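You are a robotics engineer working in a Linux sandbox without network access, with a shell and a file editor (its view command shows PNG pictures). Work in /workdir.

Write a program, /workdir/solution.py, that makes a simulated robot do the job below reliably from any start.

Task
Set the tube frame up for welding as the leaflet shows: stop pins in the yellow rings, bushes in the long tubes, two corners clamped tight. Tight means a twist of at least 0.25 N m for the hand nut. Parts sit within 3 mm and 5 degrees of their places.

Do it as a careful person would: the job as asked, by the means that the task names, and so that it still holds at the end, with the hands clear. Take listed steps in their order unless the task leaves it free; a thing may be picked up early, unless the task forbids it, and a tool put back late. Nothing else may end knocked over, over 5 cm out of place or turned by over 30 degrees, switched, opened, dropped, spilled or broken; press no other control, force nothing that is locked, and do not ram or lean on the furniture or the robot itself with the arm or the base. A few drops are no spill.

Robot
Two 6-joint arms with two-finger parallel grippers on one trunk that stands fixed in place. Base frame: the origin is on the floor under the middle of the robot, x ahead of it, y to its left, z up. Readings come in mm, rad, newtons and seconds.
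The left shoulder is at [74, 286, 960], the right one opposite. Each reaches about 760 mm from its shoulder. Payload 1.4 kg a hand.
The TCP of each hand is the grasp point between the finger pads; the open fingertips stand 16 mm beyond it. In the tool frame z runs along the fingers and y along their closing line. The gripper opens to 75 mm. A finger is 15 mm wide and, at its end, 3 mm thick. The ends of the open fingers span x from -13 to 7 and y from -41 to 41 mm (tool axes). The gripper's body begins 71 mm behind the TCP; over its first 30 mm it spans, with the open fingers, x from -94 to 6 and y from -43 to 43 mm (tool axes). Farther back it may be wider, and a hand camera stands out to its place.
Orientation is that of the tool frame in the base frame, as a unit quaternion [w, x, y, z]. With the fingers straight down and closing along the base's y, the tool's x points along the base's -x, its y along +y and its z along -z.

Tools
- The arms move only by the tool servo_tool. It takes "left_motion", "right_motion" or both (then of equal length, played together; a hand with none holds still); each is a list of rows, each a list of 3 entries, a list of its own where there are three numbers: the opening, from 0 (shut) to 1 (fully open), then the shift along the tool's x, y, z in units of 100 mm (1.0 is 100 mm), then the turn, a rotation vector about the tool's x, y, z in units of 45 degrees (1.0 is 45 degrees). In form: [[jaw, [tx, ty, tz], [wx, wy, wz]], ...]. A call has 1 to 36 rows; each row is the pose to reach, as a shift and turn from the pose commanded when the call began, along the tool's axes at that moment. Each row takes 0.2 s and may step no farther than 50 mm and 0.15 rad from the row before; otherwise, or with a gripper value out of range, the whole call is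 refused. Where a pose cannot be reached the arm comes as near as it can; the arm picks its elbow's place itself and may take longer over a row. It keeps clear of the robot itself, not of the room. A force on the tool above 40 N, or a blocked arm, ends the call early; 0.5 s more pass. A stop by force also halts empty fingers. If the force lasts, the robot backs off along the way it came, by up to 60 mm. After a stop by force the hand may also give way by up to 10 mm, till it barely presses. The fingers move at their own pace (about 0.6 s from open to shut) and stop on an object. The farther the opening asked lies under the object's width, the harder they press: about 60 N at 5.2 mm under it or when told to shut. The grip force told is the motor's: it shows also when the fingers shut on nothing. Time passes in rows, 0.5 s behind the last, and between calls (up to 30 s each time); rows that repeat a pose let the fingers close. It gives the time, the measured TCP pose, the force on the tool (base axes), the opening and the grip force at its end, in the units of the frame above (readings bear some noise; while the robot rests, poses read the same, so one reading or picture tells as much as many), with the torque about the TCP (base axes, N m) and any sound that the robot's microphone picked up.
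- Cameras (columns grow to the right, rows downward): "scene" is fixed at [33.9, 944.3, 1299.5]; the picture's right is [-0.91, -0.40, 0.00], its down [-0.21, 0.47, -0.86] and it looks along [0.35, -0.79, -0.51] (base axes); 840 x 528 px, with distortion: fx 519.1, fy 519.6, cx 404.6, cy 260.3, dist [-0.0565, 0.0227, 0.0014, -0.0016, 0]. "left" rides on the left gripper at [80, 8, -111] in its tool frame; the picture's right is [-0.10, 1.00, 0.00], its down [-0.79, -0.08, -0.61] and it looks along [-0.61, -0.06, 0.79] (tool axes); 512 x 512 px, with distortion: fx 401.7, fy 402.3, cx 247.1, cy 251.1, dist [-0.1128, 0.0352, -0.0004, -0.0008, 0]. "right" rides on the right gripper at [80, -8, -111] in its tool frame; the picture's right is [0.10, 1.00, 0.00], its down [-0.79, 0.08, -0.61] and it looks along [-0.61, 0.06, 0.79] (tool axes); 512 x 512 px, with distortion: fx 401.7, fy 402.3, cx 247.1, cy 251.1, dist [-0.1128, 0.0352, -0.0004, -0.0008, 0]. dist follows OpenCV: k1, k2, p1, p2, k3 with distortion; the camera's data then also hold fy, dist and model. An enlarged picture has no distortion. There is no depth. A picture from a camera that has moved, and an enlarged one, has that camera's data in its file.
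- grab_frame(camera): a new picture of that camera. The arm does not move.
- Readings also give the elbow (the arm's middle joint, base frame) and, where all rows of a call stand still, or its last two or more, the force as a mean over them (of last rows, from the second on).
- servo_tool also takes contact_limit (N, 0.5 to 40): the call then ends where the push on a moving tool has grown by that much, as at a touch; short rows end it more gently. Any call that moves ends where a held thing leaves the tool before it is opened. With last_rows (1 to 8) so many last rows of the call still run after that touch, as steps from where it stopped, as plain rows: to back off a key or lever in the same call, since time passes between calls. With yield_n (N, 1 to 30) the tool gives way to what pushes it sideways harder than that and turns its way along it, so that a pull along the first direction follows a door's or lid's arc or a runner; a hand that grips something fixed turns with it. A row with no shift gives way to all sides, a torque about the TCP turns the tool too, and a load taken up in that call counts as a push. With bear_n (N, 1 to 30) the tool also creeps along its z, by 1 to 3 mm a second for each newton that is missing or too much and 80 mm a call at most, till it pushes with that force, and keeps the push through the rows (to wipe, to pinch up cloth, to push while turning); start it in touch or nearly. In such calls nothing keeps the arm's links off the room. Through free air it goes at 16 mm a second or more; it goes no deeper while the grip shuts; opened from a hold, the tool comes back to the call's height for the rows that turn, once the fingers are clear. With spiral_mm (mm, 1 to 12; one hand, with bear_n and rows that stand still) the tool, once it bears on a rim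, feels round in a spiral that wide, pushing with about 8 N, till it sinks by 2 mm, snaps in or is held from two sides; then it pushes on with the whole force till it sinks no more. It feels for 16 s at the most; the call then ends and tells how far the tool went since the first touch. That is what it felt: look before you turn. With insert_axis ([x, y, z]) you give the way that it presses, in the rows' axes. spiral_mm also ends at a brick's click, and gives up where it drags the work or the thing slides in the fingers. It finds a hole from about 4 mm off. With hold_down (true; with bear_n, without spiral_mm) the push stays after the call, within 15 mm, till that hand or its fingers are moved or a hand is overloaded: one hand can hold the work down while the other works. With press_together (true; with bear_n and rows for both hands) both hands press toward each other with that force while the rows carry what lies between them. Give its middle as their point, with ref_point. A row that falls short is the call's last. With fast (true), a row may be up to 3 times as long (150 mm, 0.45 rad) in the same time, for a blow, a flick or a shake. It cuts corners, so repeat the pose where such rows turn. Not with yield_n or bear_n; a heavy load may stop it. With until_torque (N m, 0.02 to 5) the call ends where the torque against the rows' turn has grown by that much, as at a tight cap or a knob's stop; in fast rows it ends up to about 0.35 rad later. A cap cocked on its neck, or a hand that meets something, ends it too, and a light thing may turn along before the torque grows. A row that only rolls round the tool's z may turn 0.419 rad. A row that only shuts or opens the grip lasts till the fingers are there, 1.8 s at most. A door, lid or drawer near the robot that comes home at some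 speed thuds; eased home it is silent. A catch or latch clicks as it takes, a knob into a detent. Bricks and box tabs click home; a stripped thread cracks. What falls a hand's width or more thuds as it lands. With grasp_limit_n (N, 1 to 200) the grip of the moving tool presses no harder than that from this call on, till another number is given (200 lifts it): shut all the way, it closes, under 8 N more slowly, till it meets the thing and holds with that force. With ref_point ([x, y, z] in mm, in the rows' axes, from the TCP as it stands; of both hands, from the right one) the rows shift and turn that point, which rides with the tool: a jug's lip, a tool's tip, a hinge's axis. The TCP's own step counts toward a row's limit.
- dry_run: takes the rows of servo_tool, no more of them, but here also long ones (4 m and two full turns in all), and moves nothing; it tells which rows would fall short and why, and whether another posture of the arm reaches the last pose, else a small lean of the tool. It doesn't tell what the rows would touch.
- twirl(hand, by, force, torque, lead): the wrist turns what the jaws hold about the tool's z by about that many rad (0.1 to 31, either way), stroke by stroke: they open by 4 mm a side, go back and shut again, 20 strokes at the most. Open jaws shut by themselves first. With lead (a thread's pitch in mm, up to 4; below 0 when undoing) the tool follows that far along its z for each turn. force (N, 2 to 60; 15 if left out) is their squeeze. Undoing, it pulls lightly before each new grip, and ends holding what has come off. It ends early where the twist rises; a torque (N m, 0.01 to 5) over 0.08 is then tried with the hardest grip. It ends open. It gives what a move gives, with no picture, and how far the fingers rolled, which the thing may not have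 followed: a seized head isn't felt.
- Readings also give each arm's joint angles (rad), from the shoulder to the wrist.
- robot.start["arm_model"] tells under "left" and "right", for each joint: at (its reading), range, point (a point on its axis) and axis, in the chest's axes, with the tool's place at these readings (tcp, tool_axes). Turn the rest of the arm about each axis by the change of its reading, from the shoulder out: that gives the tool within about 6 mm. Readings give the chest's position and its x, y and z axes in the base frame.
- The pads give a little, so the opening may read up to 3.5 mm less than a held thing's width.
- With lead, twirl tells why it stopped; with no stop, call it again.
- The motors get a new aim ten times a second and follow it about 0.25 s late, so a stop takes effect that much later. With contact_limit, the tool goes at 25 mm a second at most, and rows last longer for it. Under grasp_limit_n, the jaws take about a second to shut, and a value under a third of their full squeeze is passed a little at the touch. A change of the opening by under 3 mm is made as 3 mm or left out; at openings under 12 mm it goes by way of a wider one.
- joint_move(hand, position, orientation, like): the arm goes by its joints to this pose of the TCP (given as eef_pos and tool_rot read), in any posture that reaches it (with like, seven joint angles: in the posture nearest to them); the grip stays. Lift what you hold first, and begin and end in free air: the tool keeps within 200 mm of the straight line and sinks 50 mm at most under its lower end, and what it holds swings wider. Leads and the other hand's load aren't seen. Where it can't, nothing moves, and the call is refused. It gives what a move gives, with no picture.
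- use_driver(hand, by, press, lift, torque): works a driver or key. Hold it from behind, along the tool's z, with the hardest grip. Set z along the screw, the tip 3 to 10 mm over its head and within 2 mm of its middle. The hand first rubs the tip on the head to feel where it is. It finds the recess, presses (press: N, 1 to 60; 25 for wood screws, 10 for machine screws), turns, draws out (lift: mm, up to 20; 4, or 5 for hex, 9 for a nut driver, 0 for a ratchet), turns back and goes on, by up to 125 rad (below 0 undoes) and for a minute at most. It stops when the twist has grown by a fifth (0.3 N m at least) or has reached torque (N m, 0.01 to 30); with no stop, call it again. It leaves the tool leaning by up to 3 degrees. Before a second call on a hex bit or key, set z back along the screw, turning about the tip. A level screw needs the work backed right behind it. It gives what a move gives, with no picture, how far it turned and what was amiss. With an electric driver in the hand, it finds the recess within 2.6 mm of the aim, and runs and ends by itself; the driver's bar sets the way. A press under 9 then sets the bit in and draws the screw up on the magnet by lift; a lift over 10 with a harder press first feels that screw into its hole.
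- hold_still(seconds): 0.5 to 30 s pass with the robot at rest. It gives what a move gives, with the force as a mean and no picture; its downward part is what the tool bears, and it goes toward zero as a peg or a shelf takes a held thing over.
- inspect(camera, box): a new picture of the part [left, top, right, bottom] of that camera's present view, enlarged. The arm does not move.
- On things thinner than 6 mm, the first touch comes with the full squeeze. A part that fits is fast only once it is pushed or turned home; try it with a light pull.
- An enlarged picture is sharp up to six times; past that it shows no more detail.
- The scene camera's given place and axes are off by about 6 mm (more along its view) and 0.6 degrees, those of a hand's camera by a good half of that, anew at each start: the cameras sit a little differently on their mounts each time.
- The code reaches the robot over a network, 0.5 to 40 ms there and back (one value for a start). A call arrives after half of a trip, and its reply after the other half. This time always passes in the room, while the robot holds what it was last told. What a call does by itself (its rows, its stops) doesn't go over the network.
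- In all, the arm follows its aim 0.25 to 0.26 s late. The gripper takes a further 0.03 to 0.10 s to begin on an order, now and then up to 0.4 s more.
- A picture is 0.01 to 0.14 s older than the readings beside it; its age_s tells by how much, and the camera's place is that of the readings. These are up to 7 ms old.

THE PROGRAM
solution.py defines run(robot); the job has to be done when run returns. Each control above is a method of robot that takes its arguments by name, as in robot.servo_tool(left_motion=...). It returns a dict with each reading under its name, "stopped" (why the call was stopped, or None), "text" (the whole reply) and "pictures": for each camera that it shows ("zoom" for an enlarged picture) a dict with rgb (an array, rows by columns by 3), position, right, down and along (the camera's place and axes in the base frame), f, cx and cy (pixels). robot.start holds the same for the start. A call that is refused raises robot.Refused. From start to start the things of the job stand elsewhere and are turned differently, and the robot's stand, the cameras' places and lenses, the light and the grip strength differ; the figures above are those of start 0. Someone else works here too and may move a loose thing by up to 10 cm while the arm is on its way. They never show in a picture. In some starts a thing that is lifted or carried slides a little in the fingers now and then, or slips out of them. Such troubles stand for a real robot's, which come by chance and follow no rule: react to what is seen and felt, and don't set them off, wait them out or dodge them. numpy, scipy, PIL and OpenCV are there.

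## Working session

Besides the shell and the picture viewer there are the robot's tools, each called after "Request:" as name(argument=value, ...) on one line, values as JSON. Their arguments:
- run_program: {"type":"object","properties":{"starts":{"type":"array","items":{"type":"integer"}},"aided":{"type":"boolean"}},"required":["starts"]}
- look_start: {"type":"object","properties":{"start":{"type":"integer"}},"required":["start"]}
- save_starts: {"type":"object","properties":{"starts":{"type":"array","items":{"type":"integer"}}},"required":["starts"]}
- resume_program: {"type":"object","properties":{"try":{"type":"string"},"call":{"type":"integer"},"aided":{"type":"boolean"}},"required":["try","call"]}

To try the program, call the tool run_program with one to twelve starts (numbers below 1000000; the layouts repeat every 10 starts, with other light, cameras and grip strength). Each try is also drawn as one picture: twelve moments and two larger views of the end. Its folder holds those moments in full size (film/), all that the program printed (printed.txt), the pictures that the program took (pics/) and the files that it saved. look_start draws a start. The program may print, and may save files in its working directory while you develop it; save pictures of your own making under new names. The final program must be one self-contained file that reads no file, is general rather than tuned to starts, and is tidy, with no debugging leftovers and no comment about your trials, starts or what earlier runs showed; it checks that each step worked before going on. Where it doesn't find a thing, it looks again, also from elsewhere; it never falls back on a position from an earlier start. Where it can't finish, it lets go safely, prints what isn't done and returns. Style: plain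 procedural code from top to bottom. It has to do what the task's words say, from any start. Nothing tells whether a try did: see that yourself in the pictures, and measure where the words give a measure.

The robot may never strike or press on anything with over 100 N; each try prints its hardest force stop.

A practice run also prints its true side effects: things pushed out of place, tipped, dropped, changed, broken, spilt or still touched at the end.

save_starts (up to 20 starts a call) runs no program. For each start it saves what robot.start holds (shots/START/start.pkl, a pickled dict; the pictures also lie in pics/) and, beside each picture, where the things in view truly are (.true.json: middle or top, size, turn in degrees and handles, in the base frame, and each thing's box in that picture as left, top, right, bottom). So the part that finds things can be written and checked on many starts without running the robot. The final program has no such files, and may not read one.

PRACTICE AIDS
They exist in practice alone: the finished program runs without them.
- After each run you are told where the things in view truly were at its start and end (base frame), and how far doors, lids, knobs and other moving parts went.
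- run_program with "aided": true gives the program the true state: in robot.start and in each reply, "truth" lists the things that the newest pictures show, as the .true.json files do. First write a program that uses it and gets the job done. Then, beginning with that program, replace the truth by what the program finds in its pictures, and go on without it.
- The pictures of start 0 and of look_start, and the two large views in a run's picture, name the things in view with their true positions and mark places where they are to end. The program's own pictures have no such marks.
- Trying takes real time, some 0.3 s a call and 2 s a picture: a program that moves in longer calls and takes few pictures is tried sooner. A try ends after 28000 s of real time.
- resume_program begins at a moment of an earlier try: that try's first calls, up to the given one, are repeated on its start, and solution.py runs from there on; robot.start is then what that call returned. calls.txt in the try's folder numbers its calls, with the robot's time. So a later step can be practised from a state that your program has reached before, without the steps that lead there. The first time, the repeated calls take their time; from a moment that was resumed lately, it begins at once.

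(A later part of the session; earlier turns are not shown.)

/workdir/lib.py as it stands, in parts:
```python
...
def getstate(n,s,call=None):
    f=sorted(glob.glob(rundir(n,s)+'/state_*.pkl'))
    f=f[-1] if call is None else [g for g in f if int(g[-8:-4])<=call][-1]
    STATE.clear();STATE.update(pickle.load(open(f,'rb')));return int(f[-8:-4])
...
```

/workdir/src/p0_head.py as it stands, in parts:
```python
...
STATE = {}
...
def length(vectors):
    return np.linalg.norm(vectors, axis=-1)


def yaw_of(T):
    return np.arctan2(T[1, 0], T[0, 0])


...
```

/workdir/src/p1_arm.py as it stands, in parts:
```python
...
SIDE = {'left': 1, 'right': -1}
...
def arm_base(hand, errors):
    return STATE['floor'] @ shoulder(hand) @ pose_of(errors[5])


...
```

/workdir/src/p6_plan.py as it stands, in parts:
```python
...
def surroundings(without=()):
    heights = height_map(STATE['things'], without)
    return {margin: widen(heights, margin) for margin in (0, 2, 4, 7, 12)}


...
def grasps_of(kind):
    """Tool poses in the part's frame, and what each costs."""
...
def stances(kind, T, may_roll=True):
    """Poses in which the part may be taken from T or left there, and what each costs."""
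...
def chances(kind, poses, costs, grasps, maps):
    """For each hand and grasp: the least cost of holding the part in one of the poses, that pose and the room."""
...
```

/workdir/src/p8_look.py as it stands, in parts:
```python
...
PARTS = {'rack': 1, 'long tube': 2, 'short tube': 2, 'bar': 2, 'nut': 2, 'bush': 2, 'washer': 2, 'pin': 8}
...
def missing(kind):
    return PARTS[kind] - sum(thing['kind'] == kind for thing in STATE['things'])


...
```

Request:
run_program(starts=[30,31,32,33,34,35,36,37,38,39])

```text
start 30: the program ran to its end; ended at 147 s after 81 calls; force stops 0; side effects: none; picture: runs/019_start30/film.png
truly, at the start (base frame, mm): stop pin middle [313.0, -107.0, 760.0], turned 51.0 degrees; stop pin middle [700.0, -170.0, 760.0], turned -135.0 degrees; stop pin middle [505.0, -374.0, 760.0], turned 91.0 degrees; stop pin middle [496.0, -248.0, 760.0], turned -127.0 degrees; stop pin middle [686.0, -276.0, 760.0], turned -146.0 degrees; stop pin middle [398.0, -315.0, 760.0], turned 119.0 degrees; stop pin middle [555.0, -397.0, 752.0], turned -180.0 degrees; stop pin middle [667.0, -241.0, 752.0], turned 90.0 degrees; long tube middle [477.0, 293.0, 752.0], turned 0.0 degrees; long tube middle [587.0, 356.0, 752.0], turned 5.0 degrees; short tube middle [377.0, 566.0, 752.0], turned -14.0 degrees; short tube middle [575.0, 445.0, 752.0], turned -11.0 degrees; bronze bush middle [625.0, -454.0, 759.0], turned 106.0 degrees; clamp bar middle [490.0, -158.0, 747.0], turned -106.0 degrees; thick washer middle [740.0, -374.0, 744.0], turned -96.0 degrees; bronze bush middle [642.0, -334.0, 751.0], turned 84.0 degrees
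truly, at the end (base frame, mm): stop pin middle [313.0, -107.0, 760.0], turned 51.0 degrees; stop pin middle [700.0, -170.0, 760.0], turned -135.0 degrees; stop pin middle [496.0, -248.0, 760.0], turned -127.0 degrees; stop pin middle [686.0, -276.0, 760.0], turned -146.0 degrees; stop pin middle [398.0, -315.0, 760.0], turned 119.0 degrees; stop pin middle [667.0, -241.0, 752.0], turned 90.0 degrees; long tube middle [477.0, 293.0, 752.0], turned 0.0 degrees; long tube middle [587.0, 356.0, 752.0], turned 5.0 degrees; short tube middle [377.0, 566.0, 752.0], turned -14.0 degrees; short tube middle [575.0, 445.0, 752.0], turned -11.0 degrees; clamp bar middle [490.0, -158.0, 747.0], turned -106.0 degrees; thick washer middle [740.0, -374.0, 744.0], turned -96.0 degrees; bronze bush middle [642.0, -334.0, 751.0], turned 84.0 degrees; clamp bar middle [394.0, -181.0, 747.0], turned 90.0 degrees; hand nut middle [302.0, -163.0, 755.0], turned 102.0 degrees; hand nut middle [322.0, -300.0, 755.0], turned -89.0 degrees

start 31: the program ran to its end; ended at 143 s after 80 calls; force stops 0; side effects: none; picture: runs/019_start31/film.png
truly, at the start (base frame, mm): stop pin middle [541.0, -132.0, 760.0], turned -175.0 degrees; stop pin middle [216.0, -325.0, 760.0], turned -23.0 degrees; stop pin middle [246.0, -605.0, 760.0], turned -60.0 degrees; stop pin middle [360.0, -517.0, 760.0], turned 117.0 degrees; stop pin middle [393.0, -661.0, 760.0], turned -72.0 degrees; stop pin middle [545.0, -694.0, 760.0], turned -104.0 degrees; stop pin middle [310.0, -542.0, 760.0], turned -137.0 degrees; stop pin middle [396.0, -530.0, 752.0], turned 111.0 degrees; long tube middle [414.0, 91.0, 752.0], turned 180.0 degrees; long tube middle [380.0, 19.0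, 752.0], turned -5.0 degrees; short tube middle [440.0, 312.0, 752.0], turned -137.0 degrees; short tube middle [500.0, 167.0, 752.0], turned -21.0 degrees; bronze bush middle [597.0, -565.0, 759.0], turned -21.0 degrees; clamp bar middle [434.0, -753.0, 747.0], turned -110.0 degrees; thick washer middle [337.0, -719.0, 744.0], turned -161.0 degrees; bronze bush middle [301.0, -398.0, 759.0], turned -28.0 degrees
truly, at the end (base frame, mm): stop pin middle [541.0, -132.0, 760.0], turned -175.0 degrees; stop pin middle [216.0, -325.0, 760.0], turned -23.0 degrees; stop pin middle [246.0, -605.0, 760.0], turned -60.0 degrees; stop pin middle [360.0, -517.0, 760.0], turned 117.0 degrees; stop pin middle [393.0, -661.0, 760.0], turned -72.0 degrees; stop pin middle [545.0, -694.0, 760.0], turned -104.0 degrees; stop pin middle [310.0, -542.0, 760.0], turned -137.0 degrees; stop pin middle [396.0, -530.0, 752.0], turned 111.0 degrees; long tube middle [414.0, 91.0, 752.0], turned 180.0 degrees; long tube middle [380.0, 19.0, 752.0], turned -5.0 degrees; short tube middle [440.0, 312.0, 752.0], turned -137.0 degrees; short tube middle [500.0, 167.0, 752.0], turned -21.0 degrees; bronze bush middle [597.0, -565.0, 759.0], turned -21.0 degrees; clamp bar middle [434.0, -753.0, 747.0], turned -110.0 degrees; thick washer middle [337.0, -719.0, 744.0], turned -161.0 degrees; bronze bush middle [301.0, -398.0, 759.0], turned -28.0 degrees

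start 32: the program ran to its end; ended at 193 s after 93 calls; force stops 0; side effects: none; picture: runs/019_start32/film.png
truly, at the start (base frame, mm): stop pin middle [509.0, -140.0, 760.0], turned 172.0 degrees; stop pin middle [340.0, -217.0, 760.0], turned 169.0 degrees; stop pin middle [490.0, -321.0, 760.0], turned -172.0 degrees; stop pin middle [441.0, -304.0, 760.0], turned 7.0 degrees; stop pin middle [481.0, -388.0, 760.0], turned 37.0 degrees; stop pin middle [700.0, -324.0, 760.0], turned 19.0 degrees; stop pin middle [782.0, -404.0, 752.0], turned -12.0 degrees; stop pin middle [464.0, -218.0, 760.0], turned 141.0 degrees; long tube middle [589.0, 331.0, 752.0], turned 179.0 degrees; long tube middle [506.0, 276.0, 752.0], turned -5.0 degrees; short tube middle [658.0, 474.0, 752.0], turned -177.0 degrees; short tube middle [431.0, 433.0, 752.0], turned 34.0 degrees; bronze bush middle [537.0, -367.0, 759.0], turned 8.0 degrees; clamp bar middle [571.0, -502.0, 747.0], turned -80.0 degrees; thick washer middle [473.0, -446.0, 744.0], turned 20.0 degrees; bronze bush middle [520.0, -275.0, 759.0], turned -34.0 degrees
truly, at the end (base frame, mm): stop pin middle [340.0, -217.0, 760.0], turned 169.0 degrees; stop pin middle [700.0, -324.0, 760.0], turned 19.0 degrees; stop pin middle [782.0, -404.0, 752.0], turned -12.0 degrees; long tube middle [589.0, 331.0, 752.0], turned 179.0 degrees; long tube middle [506.0, 276.0, 752.0], turned -5.0 degrees; short tube middle [658.0, 474.0, 752.0], turned -177.0 degrees; short tube middle [431.0, 433.0, 752.0], turned 34.0 degrees; thick washer middle [792.0, -355.0, 744.0], turned -86.0 degrees; hand nut middle [336.0, 22.0, 755.0], turned 95.0 degrees; hand nut middle [352.0, -294.0,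 755.0], turned 11.0 degrees; folding rule middle [940.0, -400.0, 757.0], turned -99.0 degrees

start 33: the program ran to its end; ended at 145 s after 80 calls; force stops 0; side effects: none; picture: runs/019_start33/film.png
truly, at the start (base frame, mm): stop pin middle [448.0, -357.0, 760.0], turned -162.0 degrees; stop pin middle [510.0, -303.0, 760.0], turned -128.0 degrees; stop pin middle [674.0, 5.0, 752.0], turned -41.0 degrees; stop pin middle [652.0, -94.0, 760.0], turned -24.0 degrees; stop pin middle [311.0, -222.0, 760.0], turned 37.0 degrees; stop pin middle [534.0, -395.0, 752.0], turned 87.0 degrees; stop pin middle [697.0, -362.0, 760.0], turned 70.0 degrees; stop pin middle [359.0, -209.0, 760.0], turned 72.0 degrees; long tube middle [459.0, 391.0, 752.0], turned -179.0 degrees; long tube middle [526.0, 315.0, 752.0], turned 2.0 degrees; short tube middle [551.0, 597.0, 752.0], turned -61.0 degrees; short tube middle [367.0, 445.0, 752.0], turned 0.0 degrees; bronze bush middle [754.0, -277.0, 759.0], turned 136.0 degrees; clamp bar middle [714.0, -190.0, 747.0], turned -99.0 degrees; thick washer middle [642.0, -39.0, 744.0], turned 34.0 degrees; bronze bush middle [697.0, -414.0, 759.0], turned 98.0 degrees
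truly, at the end (base frame, mm): stop pin middle [448.0, -357.0, 760.0], turned -162.0 degrees; stop pin middle [510.0, -303.0, 760.0], turned -128.0 degrees; stop pin middle [674.0, 5.0, 752.0], turned -41.0 degrees; stop pin middle [652.0, -94.0, 760.0], turned -24.0 degrees; stop pin middle [311.0, -222.0, 760.0], turned 37.0 degrees; stop pin middle [534.0, -395.0, 752.0], turned 87.0 degrees; stop pin middle [697.0, -362.0, 760.0], turned 70.0 degrees; stop pin middle [359.0, -209.0, 760.0], turned 72.0 degrees; long tube middle [459.0, 391.0, 752.0], turned -179.0 degrees; long tube middle [526.0, 315.0, 752.0], turned 2.0 degrees; short tube middle [551.0, 597.0, 752.0], turned -61.0 degrees; short tube middle [367.0, 445.0, 752.0], turned 0.0 degrees; bronze bush middle [754.0, -277.0, 759.0], turned 136.0 degrees; clamp bar middle [714.0, -190.0, 747.0], turned -99.0 degrees; thick washer middle [642.0, -39.0, 744.0], turned 34.0 degrees; clamp bar middle [447.0, -157.0, 747.0], turned -68.0 degrees

start 34: the program ran to its end; ended at 157 s after 83 calls; force stops 0; side effects: none; picture: runs/019_start34/film.png
truly, at the start (base frame, mm): stop pin middle [331.0, -110.0, 760.0], turned 149.0 degrees; stop pin middle [457.0, -152.0, 760.0], turned -166.0 degrees; stop pin middle [731.0, -215.0, 760.0], turned 78.0 degrees; stop pin middle [502.0, -226.0, 760.0], turned 99.0 degrees; stop pin middle [381.0, -185.0, 760.0], turned 133.0 degrees; stop pin middle [392.0, -317.0, 760.0], turned 66.0 degrees; stop pin middle [725.0, -298.0, 760.0], turned 126.0 degrees; stop pin middle [741.0, -395.0, 760.0], turned -59.0 degrees; long tube middle [522.0, 345.0, 752.0], turned -178.0 degrees; long tube middle [492.0, 292.0, 752.0],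 turned -3.0 degrees; short tube middle [617.0, 530.0, 752.0], turned 142.0 degrees; short tube middle [569.0, 428.0, 752.0], turned 177.0 degrees; bronze bush middle [501.0, -319.0, 759.0], turned -170.0 degrees; clamp bar middle [593.0, -466.0, 747.0], turned 178.0 degrees; thick washer middle [357.0, -303.0, 744.0], turned -52.0 degrees; bronze bush middle [475.0, -391.0, 759.0], turned 107.0 degrees
truly, at the end (base frame, mm): stop pin middle [331.0, -110.0, 760.0], turned 149.0 degrees; stop pin middle [457.0, -152.0, 760.0], turned -166.0 degrees; stop pin middle [731.0, -215.0, 760.0], turned 78.0 degrees; stop pin middle [502.0, -226.0, 760.0], turned 99.0 degrees; stop pin middle [381.0, -185.0, 760.0], turned 133.0 degrees; stop pin middle [392.0, -317.0, 760.0], turned 66.0 degrees; stop pin middle [725.0, -298.0, 760.0], turned 126.0 degrees; stop pin middle [741.0, -395.0, 760.0], turned -59.0 degrees; long tube middle [522.0, 345.0, 752.0], turned -178.0 degrees; long tube middle [492.0, 292.0, 752.0], turned -3.0 degrees; short tube middle [617.0, 530.0, 752.0], turned 142.0 degrees; short tube middle [569.0, 428.0, 752.0], turned 177.0 degrees; bronze bush middle [501.0, -319.0, 759.0], turned -170.0 degrees; clamp bar middle [593.0, -466.0, 747.0], turned 178.0 degrees; thick washer middle [357.0, -303.0, 744.0], turned -52.0 degrees; bronze bush middle [475.0, -391.0, 759.0], turned 107.0 degrees

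start 35: the program ran to its end; ended at 259 s after 114 calls; force stops 0; side effects: none; picture: runs/019_start35/film.png
truly, at the start (base frame, mm): stop pin middle [449.0, -218.0, 760.0], turned -72.0 degrees; stop pin middle [333.0, -377.0, 760.0], turned -75.0 degrees; stop pin middle [345.0, -235.0, 760.0], turned -64.0 degrees; stop pin middle [633.0, -187.0, 760.0], turned 34.0 degrees; stop pin middle [499.0, -239.0, 771.0], turned -79.0 degrees; stop pin middle [493.0, -440.0, 760.0], turned 39.0 degrees; stop pin middle [446.0, -139.0, 760.0], turned 104.0 degrees; stop pin middle [281.0, -167.0, 760.0], turned 87.0 degrees; long tube middle [406.0, 398.0, 752.0], turned -178.0 degrees; long tube middle [405.0, 298.0, 752.0], turned -1.0 degrees; short tube middle [360.0, 624.0, 752.0], turned 68.0 degrees; short tube middle [325.0, 488.0, 752.0], turned 14.0 degrees; bronze bush middle [295.0, -293.0, 759.0], turned -103.0 degrees; clamp bar middle [270.0, -43.0, 747.0], turned 114.0 degrees; thick washer middle [408.0, -298.0, 744.0], turned -156.0 degrees; bronze bush middle [492.0, -101.0, 751.0], turned 151.0 degrees
truly, at the end (base frame, mm): stop pin middle [449.0, -218.0, 760.0], turned -72.0 degrees; stop pin middle [333.0, -377.0, 760.0], turned -75.0 degrees; stop pin middle [345.0, -235.0, 760.0], turned -64.0 degrees; stop pin middle [633.0, -187.0, 760.0], turned 34.0 degrees; stop pin middle [499.0, -239.0, 771.0], turned -79.0 degrees; stop pin middle [493.0, -440.0, 760.0], turned 39.0 degrees; stop pin middle [446.0, -139.0, 760.0], turned 104.0 degrees; stop pin middle [281.0, -167.0, 760.0], turned 87.0 degrees; long tube middle [406.0, 398.0, 752.0], turned -178.0 degrees; long tube middle [405.0, 298.0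, 752.0], turned -1.0 degrees; short tube middle [360.0, 624.0, 752.0], turned 68.0 degrees; short tube middle [325.0, 488.0, 752.0], turned 14.0 degrees; bronze bush middle [295.0, -293.0, 759.0], turned -103.0 degrees; clamp bar middle [270.0, -43.0, 747.0], turned 114.0 degrees; thick washer middle [408.0, -298.0, 744.0], turned -156.0 degrees; bronze bush middle [492.0, -101.0, 751.0], turned 151.0 degrees

start 36: the program ran to its end; ended at 240 s after 103 calls; force stops 0; side effects: none; picture: runs/019_start36/film.png
truly, at the start (base frame, mm): stop pin middle [638.0, 63.0, 760.0], turned -24.0 degrees; stop pin middle [554.0, -98.0, 760.0], turned 65.0 degrees; stop pin middle [392.0, -213.0, 760.0], turned -82.0 degrees; stop pin middle [385.0, -296.0, 760.0], turned 139.0 degrees; stop pin middle [415.0, -132.0, 760.0], turned 97.0 degrees; stop pin middle [451.0, -288.0, 760.0], turned 95.0 degrees; stop pin middle [650.0, -195.0, 760.0], turned 143.0 degrees; stop pin middle [658.0, -419.0, 760.0], turned -109.0 degrees; long tube middle [519.0, 406.0, 752.0], turned 175.0 degrees; long tube middle [524.0, 317.0, 752.0], turned 2.0 degrees; short tube middle [524.0, 623.0, 752.0], turned 81.0 degrees; short tube middle [455.0, 478.0, 752.0], turned -5.0 degrees; bronze bush middle [540.0, -435.0, 759.0], turned 66.0 degrees; clamp bar middle [322.0, -9.0, 747.0], turned -88.0 degrees; thick washer middle [420.0, -375.0, 744.0], turned 135.0 degrees; bronze bush middle [296.0, -100.0, 759.0], turned -104.0 degrees
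truly, at the end (base frame, mm): stop pin middle [638.0, 63.0, 760.0], turned -24.0 degrees; stop pin middle [554.0, -98.0, 760.0], turned 65.0 degrees; stop pin middle [392.0, -213.0, 760.0], turned -82.0 degrees; stop pin middle [385.0, -296.0, 760.0], turned 139.0 degrees; stop pin middle [415.0, -132.0, 760.0], turned 97.0 degrees; stop pin middle [451.0, -288.0, 760.0], turned 95.0 degrees; stop pin middle [650.0, -195.0, 760.0], turned 143.0 degrees; stop pin middle [658.0, -419.0, 760.0], turned -109.0 degrees; long tube middle [519.0, 406.0, 752.0], turned 175.0 degrees; long tube middle [524.0, 317.0, 752.0], turned 2.0 degrees; short tube middle [524.0, 623.0, 752.0], turned 81.0 degrees; short tube middle [455.0, 478.0, 752.0], turned -5.0 degrees; bronze bush middle [540.0, -435.0, 759.0], turned 66.0 degrees; clamp bar middle [322.0, -9.0, 747.0], turned -88.0 degrees; thick washer middle [420.0, -375.0, 744.0], turned 135.0 degrees; bronze bush middle [296.0, -100.0, 759.0], turned -104.0 degrees

start 37: the program ran to its end; ended at 148 s after 80 calls; force stops 0; side effects: none; picture: runs/019_start37/film.png
truly, at the start (base frame, mm): stop pin middle [247.0, -394.0, 760.0], turned -19.0 degrees; stop pin middle [356.0, -661.0, 760.0], turned -71.0 degrees; stop pin middle [534.0, -337.0, 760.0], turned 28.0 degrees; stop pin middle [514.0, -714.0, 760.0], turned -91.0 degrees; stop pin middle [562.0, -536.0, 760.0], turned 0.0 degrees; stop pin middle [292.0, -533.0, 760.0], turned 142.0 degrees; stop pin middle [459.0, -719.0, 760.0], turned -111.0 degrees; stop pin middle [291.0, -603.0, 760.0], turned 104.0 degrees; long tube middle [404.0, 310.0, 752.0], turned 176.0 degrees; long tube middle [401.0, 30.0, 752.0],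 turned 8.0 degrees; short tube middle [394.0, 229.0, 752.0], turned -172.0 degrees; short tube middle [522.0, 139.0, 752.0], turned -156.0 degrees; bronze bush middle [586.0, -475.0, 759.0], turned -78.0 degrees; clamp bar middle [397.0, -446.0, 747.0], turned 79.0 degrees; thick washer middle [651.0, -578.0, 744.0], turned -103.0 degrees; bronze bush middle [256.0, -474.0, 759.0], turned -100.0 degrees
truly, at the end (base frame, mm): stop pin middle [247.0, -394.0, 760.0], turned -19.0 degrees; stop pin middle [356.0, -661.0, 760.0], turned -71.0 degrees; stop pin middle [534.0, -337.0, 760.0], turned 28.0 degrees; stop pin middle [514.0, -714.0, 760.0], turned -91.0 degrees; stop pin middle [562.0, -536.0, 760.0], turned 0.0 degrees; stop pin middle [292.0, -533.0, 760.0], turned 142.0 degrees; stop pin middle [459.0, -719.0, 760.0], turned -111.0 degrees; stop pin middle [291.0, -603.0, 760.0], turned 104.0 degrees; long tube middle [404.0, 310.0, 752.0], turned 176.0 degrees; long tube middle [401.0, 30.0, 752.0], turned 8.0 degrees; short tube middle [394.0, 229.0, 752.0], turned -172.0 degrees; short tube middle [522.0, 139.0, 752.0], turned -156.0 degrees; bronze bush middle [586.0, -475.0, 759.0], turned -78.0 degrees; clamp bar middle [397.0, -446.0, 747.0], turned 79.0 degrees; thick washer middle [651.0, -578.0, 744.0], turned -103.0 degrees; bronze bush middle [256.0, -474.0, 759.0], turned -100.0 degrees

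start 38: the program ran to its end; ended at 224 s after 97 calls; force stops 0; side effects: none; picture: runs/019_start38/film.png
truly, at the start (base frame, mm): stop pin middle [372.0, -256.0, 760.0], turned -11.0 degrees; stop pin middle [425.0, -102.0, 760.0], turned -160.0 degrees; stop pin middle [314.0, -175.0, 760.0], turned -16.0 degrees; stop pin middle [447.0, -381.0, 760.0], turned -17.0 degrees; stop pin middle [403.0, -302.0, 760.0], turned -80.0 degrees; stop pin middle [301.0, -340.0, 760.0], turned -153.0 degrees; stop pin middle [514.0, -281.0, 760.0], turned -29.0 degrees; stop pin middle [697.0, -244.0, 760.0], turned -164.0 degrees; long tube middle [599.0, 395.0, 752.0], turned -179.0 degrees; long tube middle [400.0, 322.0, 752.0], turned 172.0 degrees; short tube middle [547.0, 581.0, 752.0], turned -53.0 degrees; short tube middle [373.0, 471.0, 752.0], turned 0.0 degrees; bronze bush middle [753.0, -397.0, 759.0], turned -97.0 degrees; clamp bar middle [473.0, -197.0, 747.0], turned -87.0 degrees; thick washer middle [318.0, -385.0, 744.0], turned 25.0 degrees; bronze bush middle [428.0, -217.0, 759.0], turned 9.0 degrees
truly, at the end (base frame, mm): stop pin middle [372.0, -256.0, 760.0], turned -11.0 degrees; stop pin middle [332.0, -147.0, 752.0], turned -67.0 degrees; stop pin middle [314.0, -175.0, 760.0], turned -16.0 degrees; stop pin middle [447.0, -381.0, 760.0], turned -17.0 degrees; stop pin middle [403.0, -302.0, 760.0], turned -80.0 degrees; stop pin middle [301.0, -340.0, 760.0], turned -153.0 degrees; stop pin middle [514.0, -281.0, 760.0], turned -29.0 degrees; long tube middle [599.0, 395.0, 752.0], turned -179.0 degrees; long tube middle [400.0, 322.0, 752.0], turned 172.0 degrees; short tube middle [547.0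, 581.0, 752.0], turned -53.0 degrees; short tube middle [373.0, 471.0, 752.0], turned 0.0 degrees; clamp bar middle [473.0, -197.0, 747.0], turned -87.0 degrees; bronze bush middle [428.0, -217.0, 759.0], turned 9.0 degrees; clamp bar middle [561.0, -454.0, 747.0], turned 147.0 degrees; thick washer middle [783.0, -195.0, 744.0], turned 21.0 degrees; hand nut middle [317.0, -51.0, 755.0], turned 15.0 degrees

start 39: the program ran to its end; ended at 156 s after 82 calls; force stops 0; side effects: none; picture: runs/019_start39/film.png
truly, at the start (base frame, mm): stop pin middle [520.0, -458.0, 760.0], turned 2.0 degrees; stop pin middle [496.0, -189.0, 760.0], turned 128.0 degrees; stop pin middle [489.0, -412.0, 760.0], turned 50.0 degrees; stop pin middle [472.0, -352.0, 760.0], turned 117.0 degrees; stop pin middle [342.0, -142.0, 760.0], turned -132.0 degrees; stop pin middle [595.0, -461.0, 760.0], turned -125.0 degrees; stop pin middle [615.0, -142.0, 760.0], turned 91.0 degrees; stop pin middle [536.0, -375.0, 752.0], turned 90.0 degrees; long tube middle [532.0, 359.0, 752.0], turned -5.0 degrees; long tube middle [544.0, 271.0, 752.0], turned -7.0 degrees; short tube middle [571.0, 510.0, 752.0], turned -76.0 degrees; short tube middle [398.0, 521.0, 752.0], turned 90.0 degrees; bronze bush middle [680.0, -78.0, 759.0], turned 126.0 degrees; clamp bar middle [756.0, -348.0, 747.0], turned 6.0 degrees; thick washer middle [371.0, -277.0, 744.0], turned -162.0 degrees; bronze bush middle [612.0, -511.0, 759.0], turned -166.0 degrees
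truly, at the end (base frame, mm): stop pin middle [520.0, -458.0, 760.0], turned 2.0 degrees; stop pin middle [496.0, -189.0, 760.0], turned 128.0 degrees; stop pin middle [489.0, -412.0, 760.0], turned 50.0 degrees; stop pin middle [472.0, -352.0, 760.0], turned 117.0 degrees; stop pin middle [342.0, -142.0, 760.0], turned -132.0 degrees; stop pin middle [595.0, -461.0, 760.0], turned -125.0 degrees; stop pin middle [615.0, -142.0, 760.0], turned 91.0 degrees; stop pin middle [536.0, -375.0, 752.0], turned 90.0 degrees; long tube middle [532.0, 359.0, 752.0], turned -5.0 degrees; long tube middle [544.0, 271.0, 752.0], turned -7.0 degrees; short tube middle [571.0, 510.0, 752.0], turned -76.0 degrees; short tube middle [398.0, 521.0, 752.0], turned 90.0 degrees; bronze bush middle [680.0, -78.0, 759.0], turned 126.0 degrees; clamp bar middle [756.0, -348.0, 747.0], turned 6.0 degrees; thick washer middle [371.0, -277.0, 744.0], turned -162.0 degrees; bronze bush middle [612.0, -511.0, 759.0], turned -166.0 degrees
```

```bash
cd /workdir; tail -qn1 runs/019_*/log.txt | cut -d']' -f2 | tr '\n' ';'; echo; cat > t51.py <<'E'
from lib import *
for s in range(30,40):
    getstate(19,s); print(s,{k:missing(k) for k in PARTS if missing(k)},'low',[(t['kind'],round(float(t['score']),2),t['T'][:2,3].round().tolist()) for t in STATE['things'] if t.get('score',0)<.83])
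    STATE['things0']=list(STATE['things']); out=[]
    for t in STATE['things']:
        if t['kind'] in('rack','leaflet'): continue
        k=t['kind']; maps=surroundings([t]); g,gc=grasps_of(k); p,c=stances(k,t['T'],False)
        if k=='nut': c=c+np.array([0, 1.5, np.inf, np.inf, np.inf, 1.5] * 6)
        take=chances(k,p,c,g,maps)[0]+gc
        r=min(length(t['T'][:2,3]-arm_base(h,STATE[h]['errors'])[:2,3]) for h in SIDE)
        if take.min()>3: out.append('%s(%d,%d%s y%d r%d) %.1f'%(k,*t['T'][:2,3],' L'*int(t['T'][2,2]<.9),np.degrees(yaw_of(t['T']) if t['T'][2,2]>.9 else np.arctan2(t['T'][1,2],t['T'][0,2])),r,take.min()))
    print('    ',' | '.join(out))
E
python3 t51.py
```

```text
 memory 308 cpu 33.02 real 268.75; memory 308 cpu 47.54 real 317.79; memory 310 cpu 35.37 real 323.15; memory 310 cpu 33.48 real 288.53; memory 310 cpu 32.14 real 276.04; memory 308 cpu 76.35 real 446.99; memory 309 cpu 56.74 real 391.01; memory 309 cpu 32.7 real 261.85; memory 307 cpu 56.1 real 398.71; memory 307 cpu 32.18 real 281.65;
30 {} low [('leaflet', 0.82, [163.0, -9.0])]
     long tube(-3,192 y179 r414) inf | washer(260,-474 y0 r699) inf | pin(187,-341 L y0 r625) inf
31 {} low [('pin', 0.82, [160.0, 69.0]), ('pin', 0.8, [16.0, -330.0])]
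     bar(54,-553 y69 r589) 3.8 | pin(15,-330 L y-159 r409) inf
32 {} low [('pin', 0.82, [170.0, -373.0])]
     pin(252,-453 L y-101 r718) inf | washer(262,-406 y0 r722) inf
33 {} low [('pin', 0.82, [195.0, -95.0])]
     short tube(70,497 y118 r574) inf | bar(235,-289 y80 r649) inf | bush(275,-377 y0 r680) 4.1 | pin(194,-95 L y47 r672) inf
34 {} low []
     pin(210,-444 y0 r679) 3.2
35 {} low [('pin', 0.82, [16.0, -239.0]), ('pin', 0.77, [19.0, -317.0])]
     long tube(-25,197 y179 r359) inf | bush(62,-200 L y76 r482) inf
36 {} low []
     bar(181,-181 y98 r649) inf | washer(-9,-372 y0 r420) inf
37 {} low []
     bar(333,-337 y78 r677) inf
38 {} low []
     short tube(67,480 y126 r549) inf | washer(303,-296 y0 r717) inf
39 {} low [('pin', 0.81, [87.0, -193.0])]
     short tube(41,459 y104 r539) inf | bar(226,-396 y5 r684) 4.0 | nut(250,-228 y9 r717) inf
```

```bash
cd /workdir; ls; wc -l src/*; cat build.py; cat dbg.py
```

```text
build.py
dbg.py
exp_head.py
fake.py
fit3.py
kin.py
lib.py
mont.py
old
pics
q.sh
r.py
runs
shots
solution.py
src
st0.pkl
st1.pkl
st1b.pkl
start0
t10.py
t11.py
t12.py
t13.py
t20.py
t21.py
t22.py
t23.py
t24.py
t25.py
t26.py
t3.py
t30.py
t31.py
t32.py
t33.py
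t4.py
t40.py
t41.py
t42.py
t43.py
t44.py
t45.py
t46.py
t47.py
t48.py
t49.py
t5.py
t50.py
t51.py
t6.py
t7.py
t8.py
t9.py
two.sh
v.sh
vis0.py
   67 src/p0_head.py
  104 src/p1_arm.py
   80 src/p2_shapes.py
  217 src/p3_see.py
  129 src/p4_fit.py
  155 src/p5_search.py
  160 src/p6_plan.py
  204 src/p7_move.py
  143 src/p8_look.py
  344 src/p9_job.py
 1603 total
import sys,glob
s=''.join(open(f).read() for f in sorted(glob.glob('/workdir/src/p*.py')))
if sys.argv[1:]==['final']: s=''.join(l for l in s.splitlines(True) if not l.rstrip().endswith('# DBG'))
else:
    s+=open('/workdir/dbg.py').read()
    for f in sys.argv[1:]: s+=open(f).read()
open('/workdir/solution.py','w').write(s);compile(s,'solution.py','exec');print(len(s.splitlines()),'lines')


# ---- development only
import pickle, time, os, traceback
np.set_printoptions(precision=2, suppress=True, linewidth=200)
LOG = dict(moves=[], views=[], calls=0, t=0, pics=0)
def say(*a):
    with open('log.txt', 'a') as f: print('[%d %.0fs %s]' % (LOG['calls'], LOG['t'], time.strftime('%M:%S')), *[round(float(x), 2) if isinstance(x, (float, np.floating)) else x for x in a], file=f)
def log_move(hand, commands, reply):
    a = STATE[hand]
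    LOG['moves'].append(dict(hand=hand, call=LOG['calls'], before=a['command'], commands=commands, read=a['read'], held=a['held'] and a['held']['kind'], force=reply[hand + '_wrist_force'], torque=reply[hand + '_ft_torque'], width=a['width'], jaw=a['jaw'], stopped=reply['stopped'], t=reply['t']))
    if reply['stopped'] or 'short' in reply['text'] or 'heard' in reply['text'] or 'sound' in reply['text']: say('REPLY', ' | '.join(l for l in reply['text'].split('\n') if not l.startswith(('left_', 'right_', 'chest', 't:')))[:400])
def log_view(view):
    view['call'] = LOG['calls']; LOG['views'].append(view)
    if len(LOG['views']) > 2: LOG['views'][-3] = light(LOG['views'][-3])
def light(view):
    return {k: v for k, v in view.items() if k not in ('rgb', 'frame', 'free')}
def checkpoint(tag):
    S = {k: v for k, v in STATE.items() if k not in ('robot', 'views')}
    pickle.dump(S, open('state_%04d.pkl' % LOG['calls'], 'wb')); say('checkpoint', tag)
    flush()
def flush():
    pickle.dump(dict(moves=LOG['moves'], views=[light(v) for v in LOG['views']]), open('log.pkl', 'wb'))
def off(hand, tool, point=10 * Z):
    T = tool_now(hand); d = carry(T, [point])[0] - carry(tool, [point])[0]
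    x = tool[:3, 1] * [1, 1, 0]; x /= length(x)
    return np.r_[d @ np.cross(x, Z), d @ x, d[2], step_of(inverse(tool) @ T)[3:] / DEG]
def describe(m):
    f = lambda T: '%d/%d' % (np.degrees(np.arccos(-(T @ m['grasp'])[2, 2])) * -np.sign((T @ m['grasp'])[2, 0] + 1e-6), np.degrees(np.arcsin((T @ m['grasp'])[2, 1])))
    return '%s %.1f [%s>%s gaps %s]' % (m['hand'], m['cost'], f(m['taken']), f(m['left']), m['gaps'])
def resume(robot, path, calls):
    STATE.update(pickle.load(open(path, 'rb'))); STATE['robot'] = robot; LOG['calls'] = calls; note(robot.start)
T0 = time.time(); CAP = [3600, 1100]
class Counted:
    def __init__(self, robot): self.r = robot; self.start = robot.start; self.Refused = robot.Refused
    def __getattr__(self, name):
        def call(**k):
            if time.time() - T0 > CAP[0] or LOG['calls'] > CAP[1]: raise KeyboardInterrupt('cap')
            r = getattr(self.r, name)(**k); LOG['calls'] += 1; LOG['t'] = r.get('t', LOG['t']); LOG['last'] = r
            return r
        return call
_run = run
def run(robot):
    try: _run(Counted(robot))
    except BaseException: say(traceback.format_exc()); print(traceback.format_exc()[-600:])
    checkpoint('end')
    import resource; say('memory', resource.getrusage(0).ru_maxrss // 1000, 'cpu', time.process_time(), 'real', time.time() - T0)
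```

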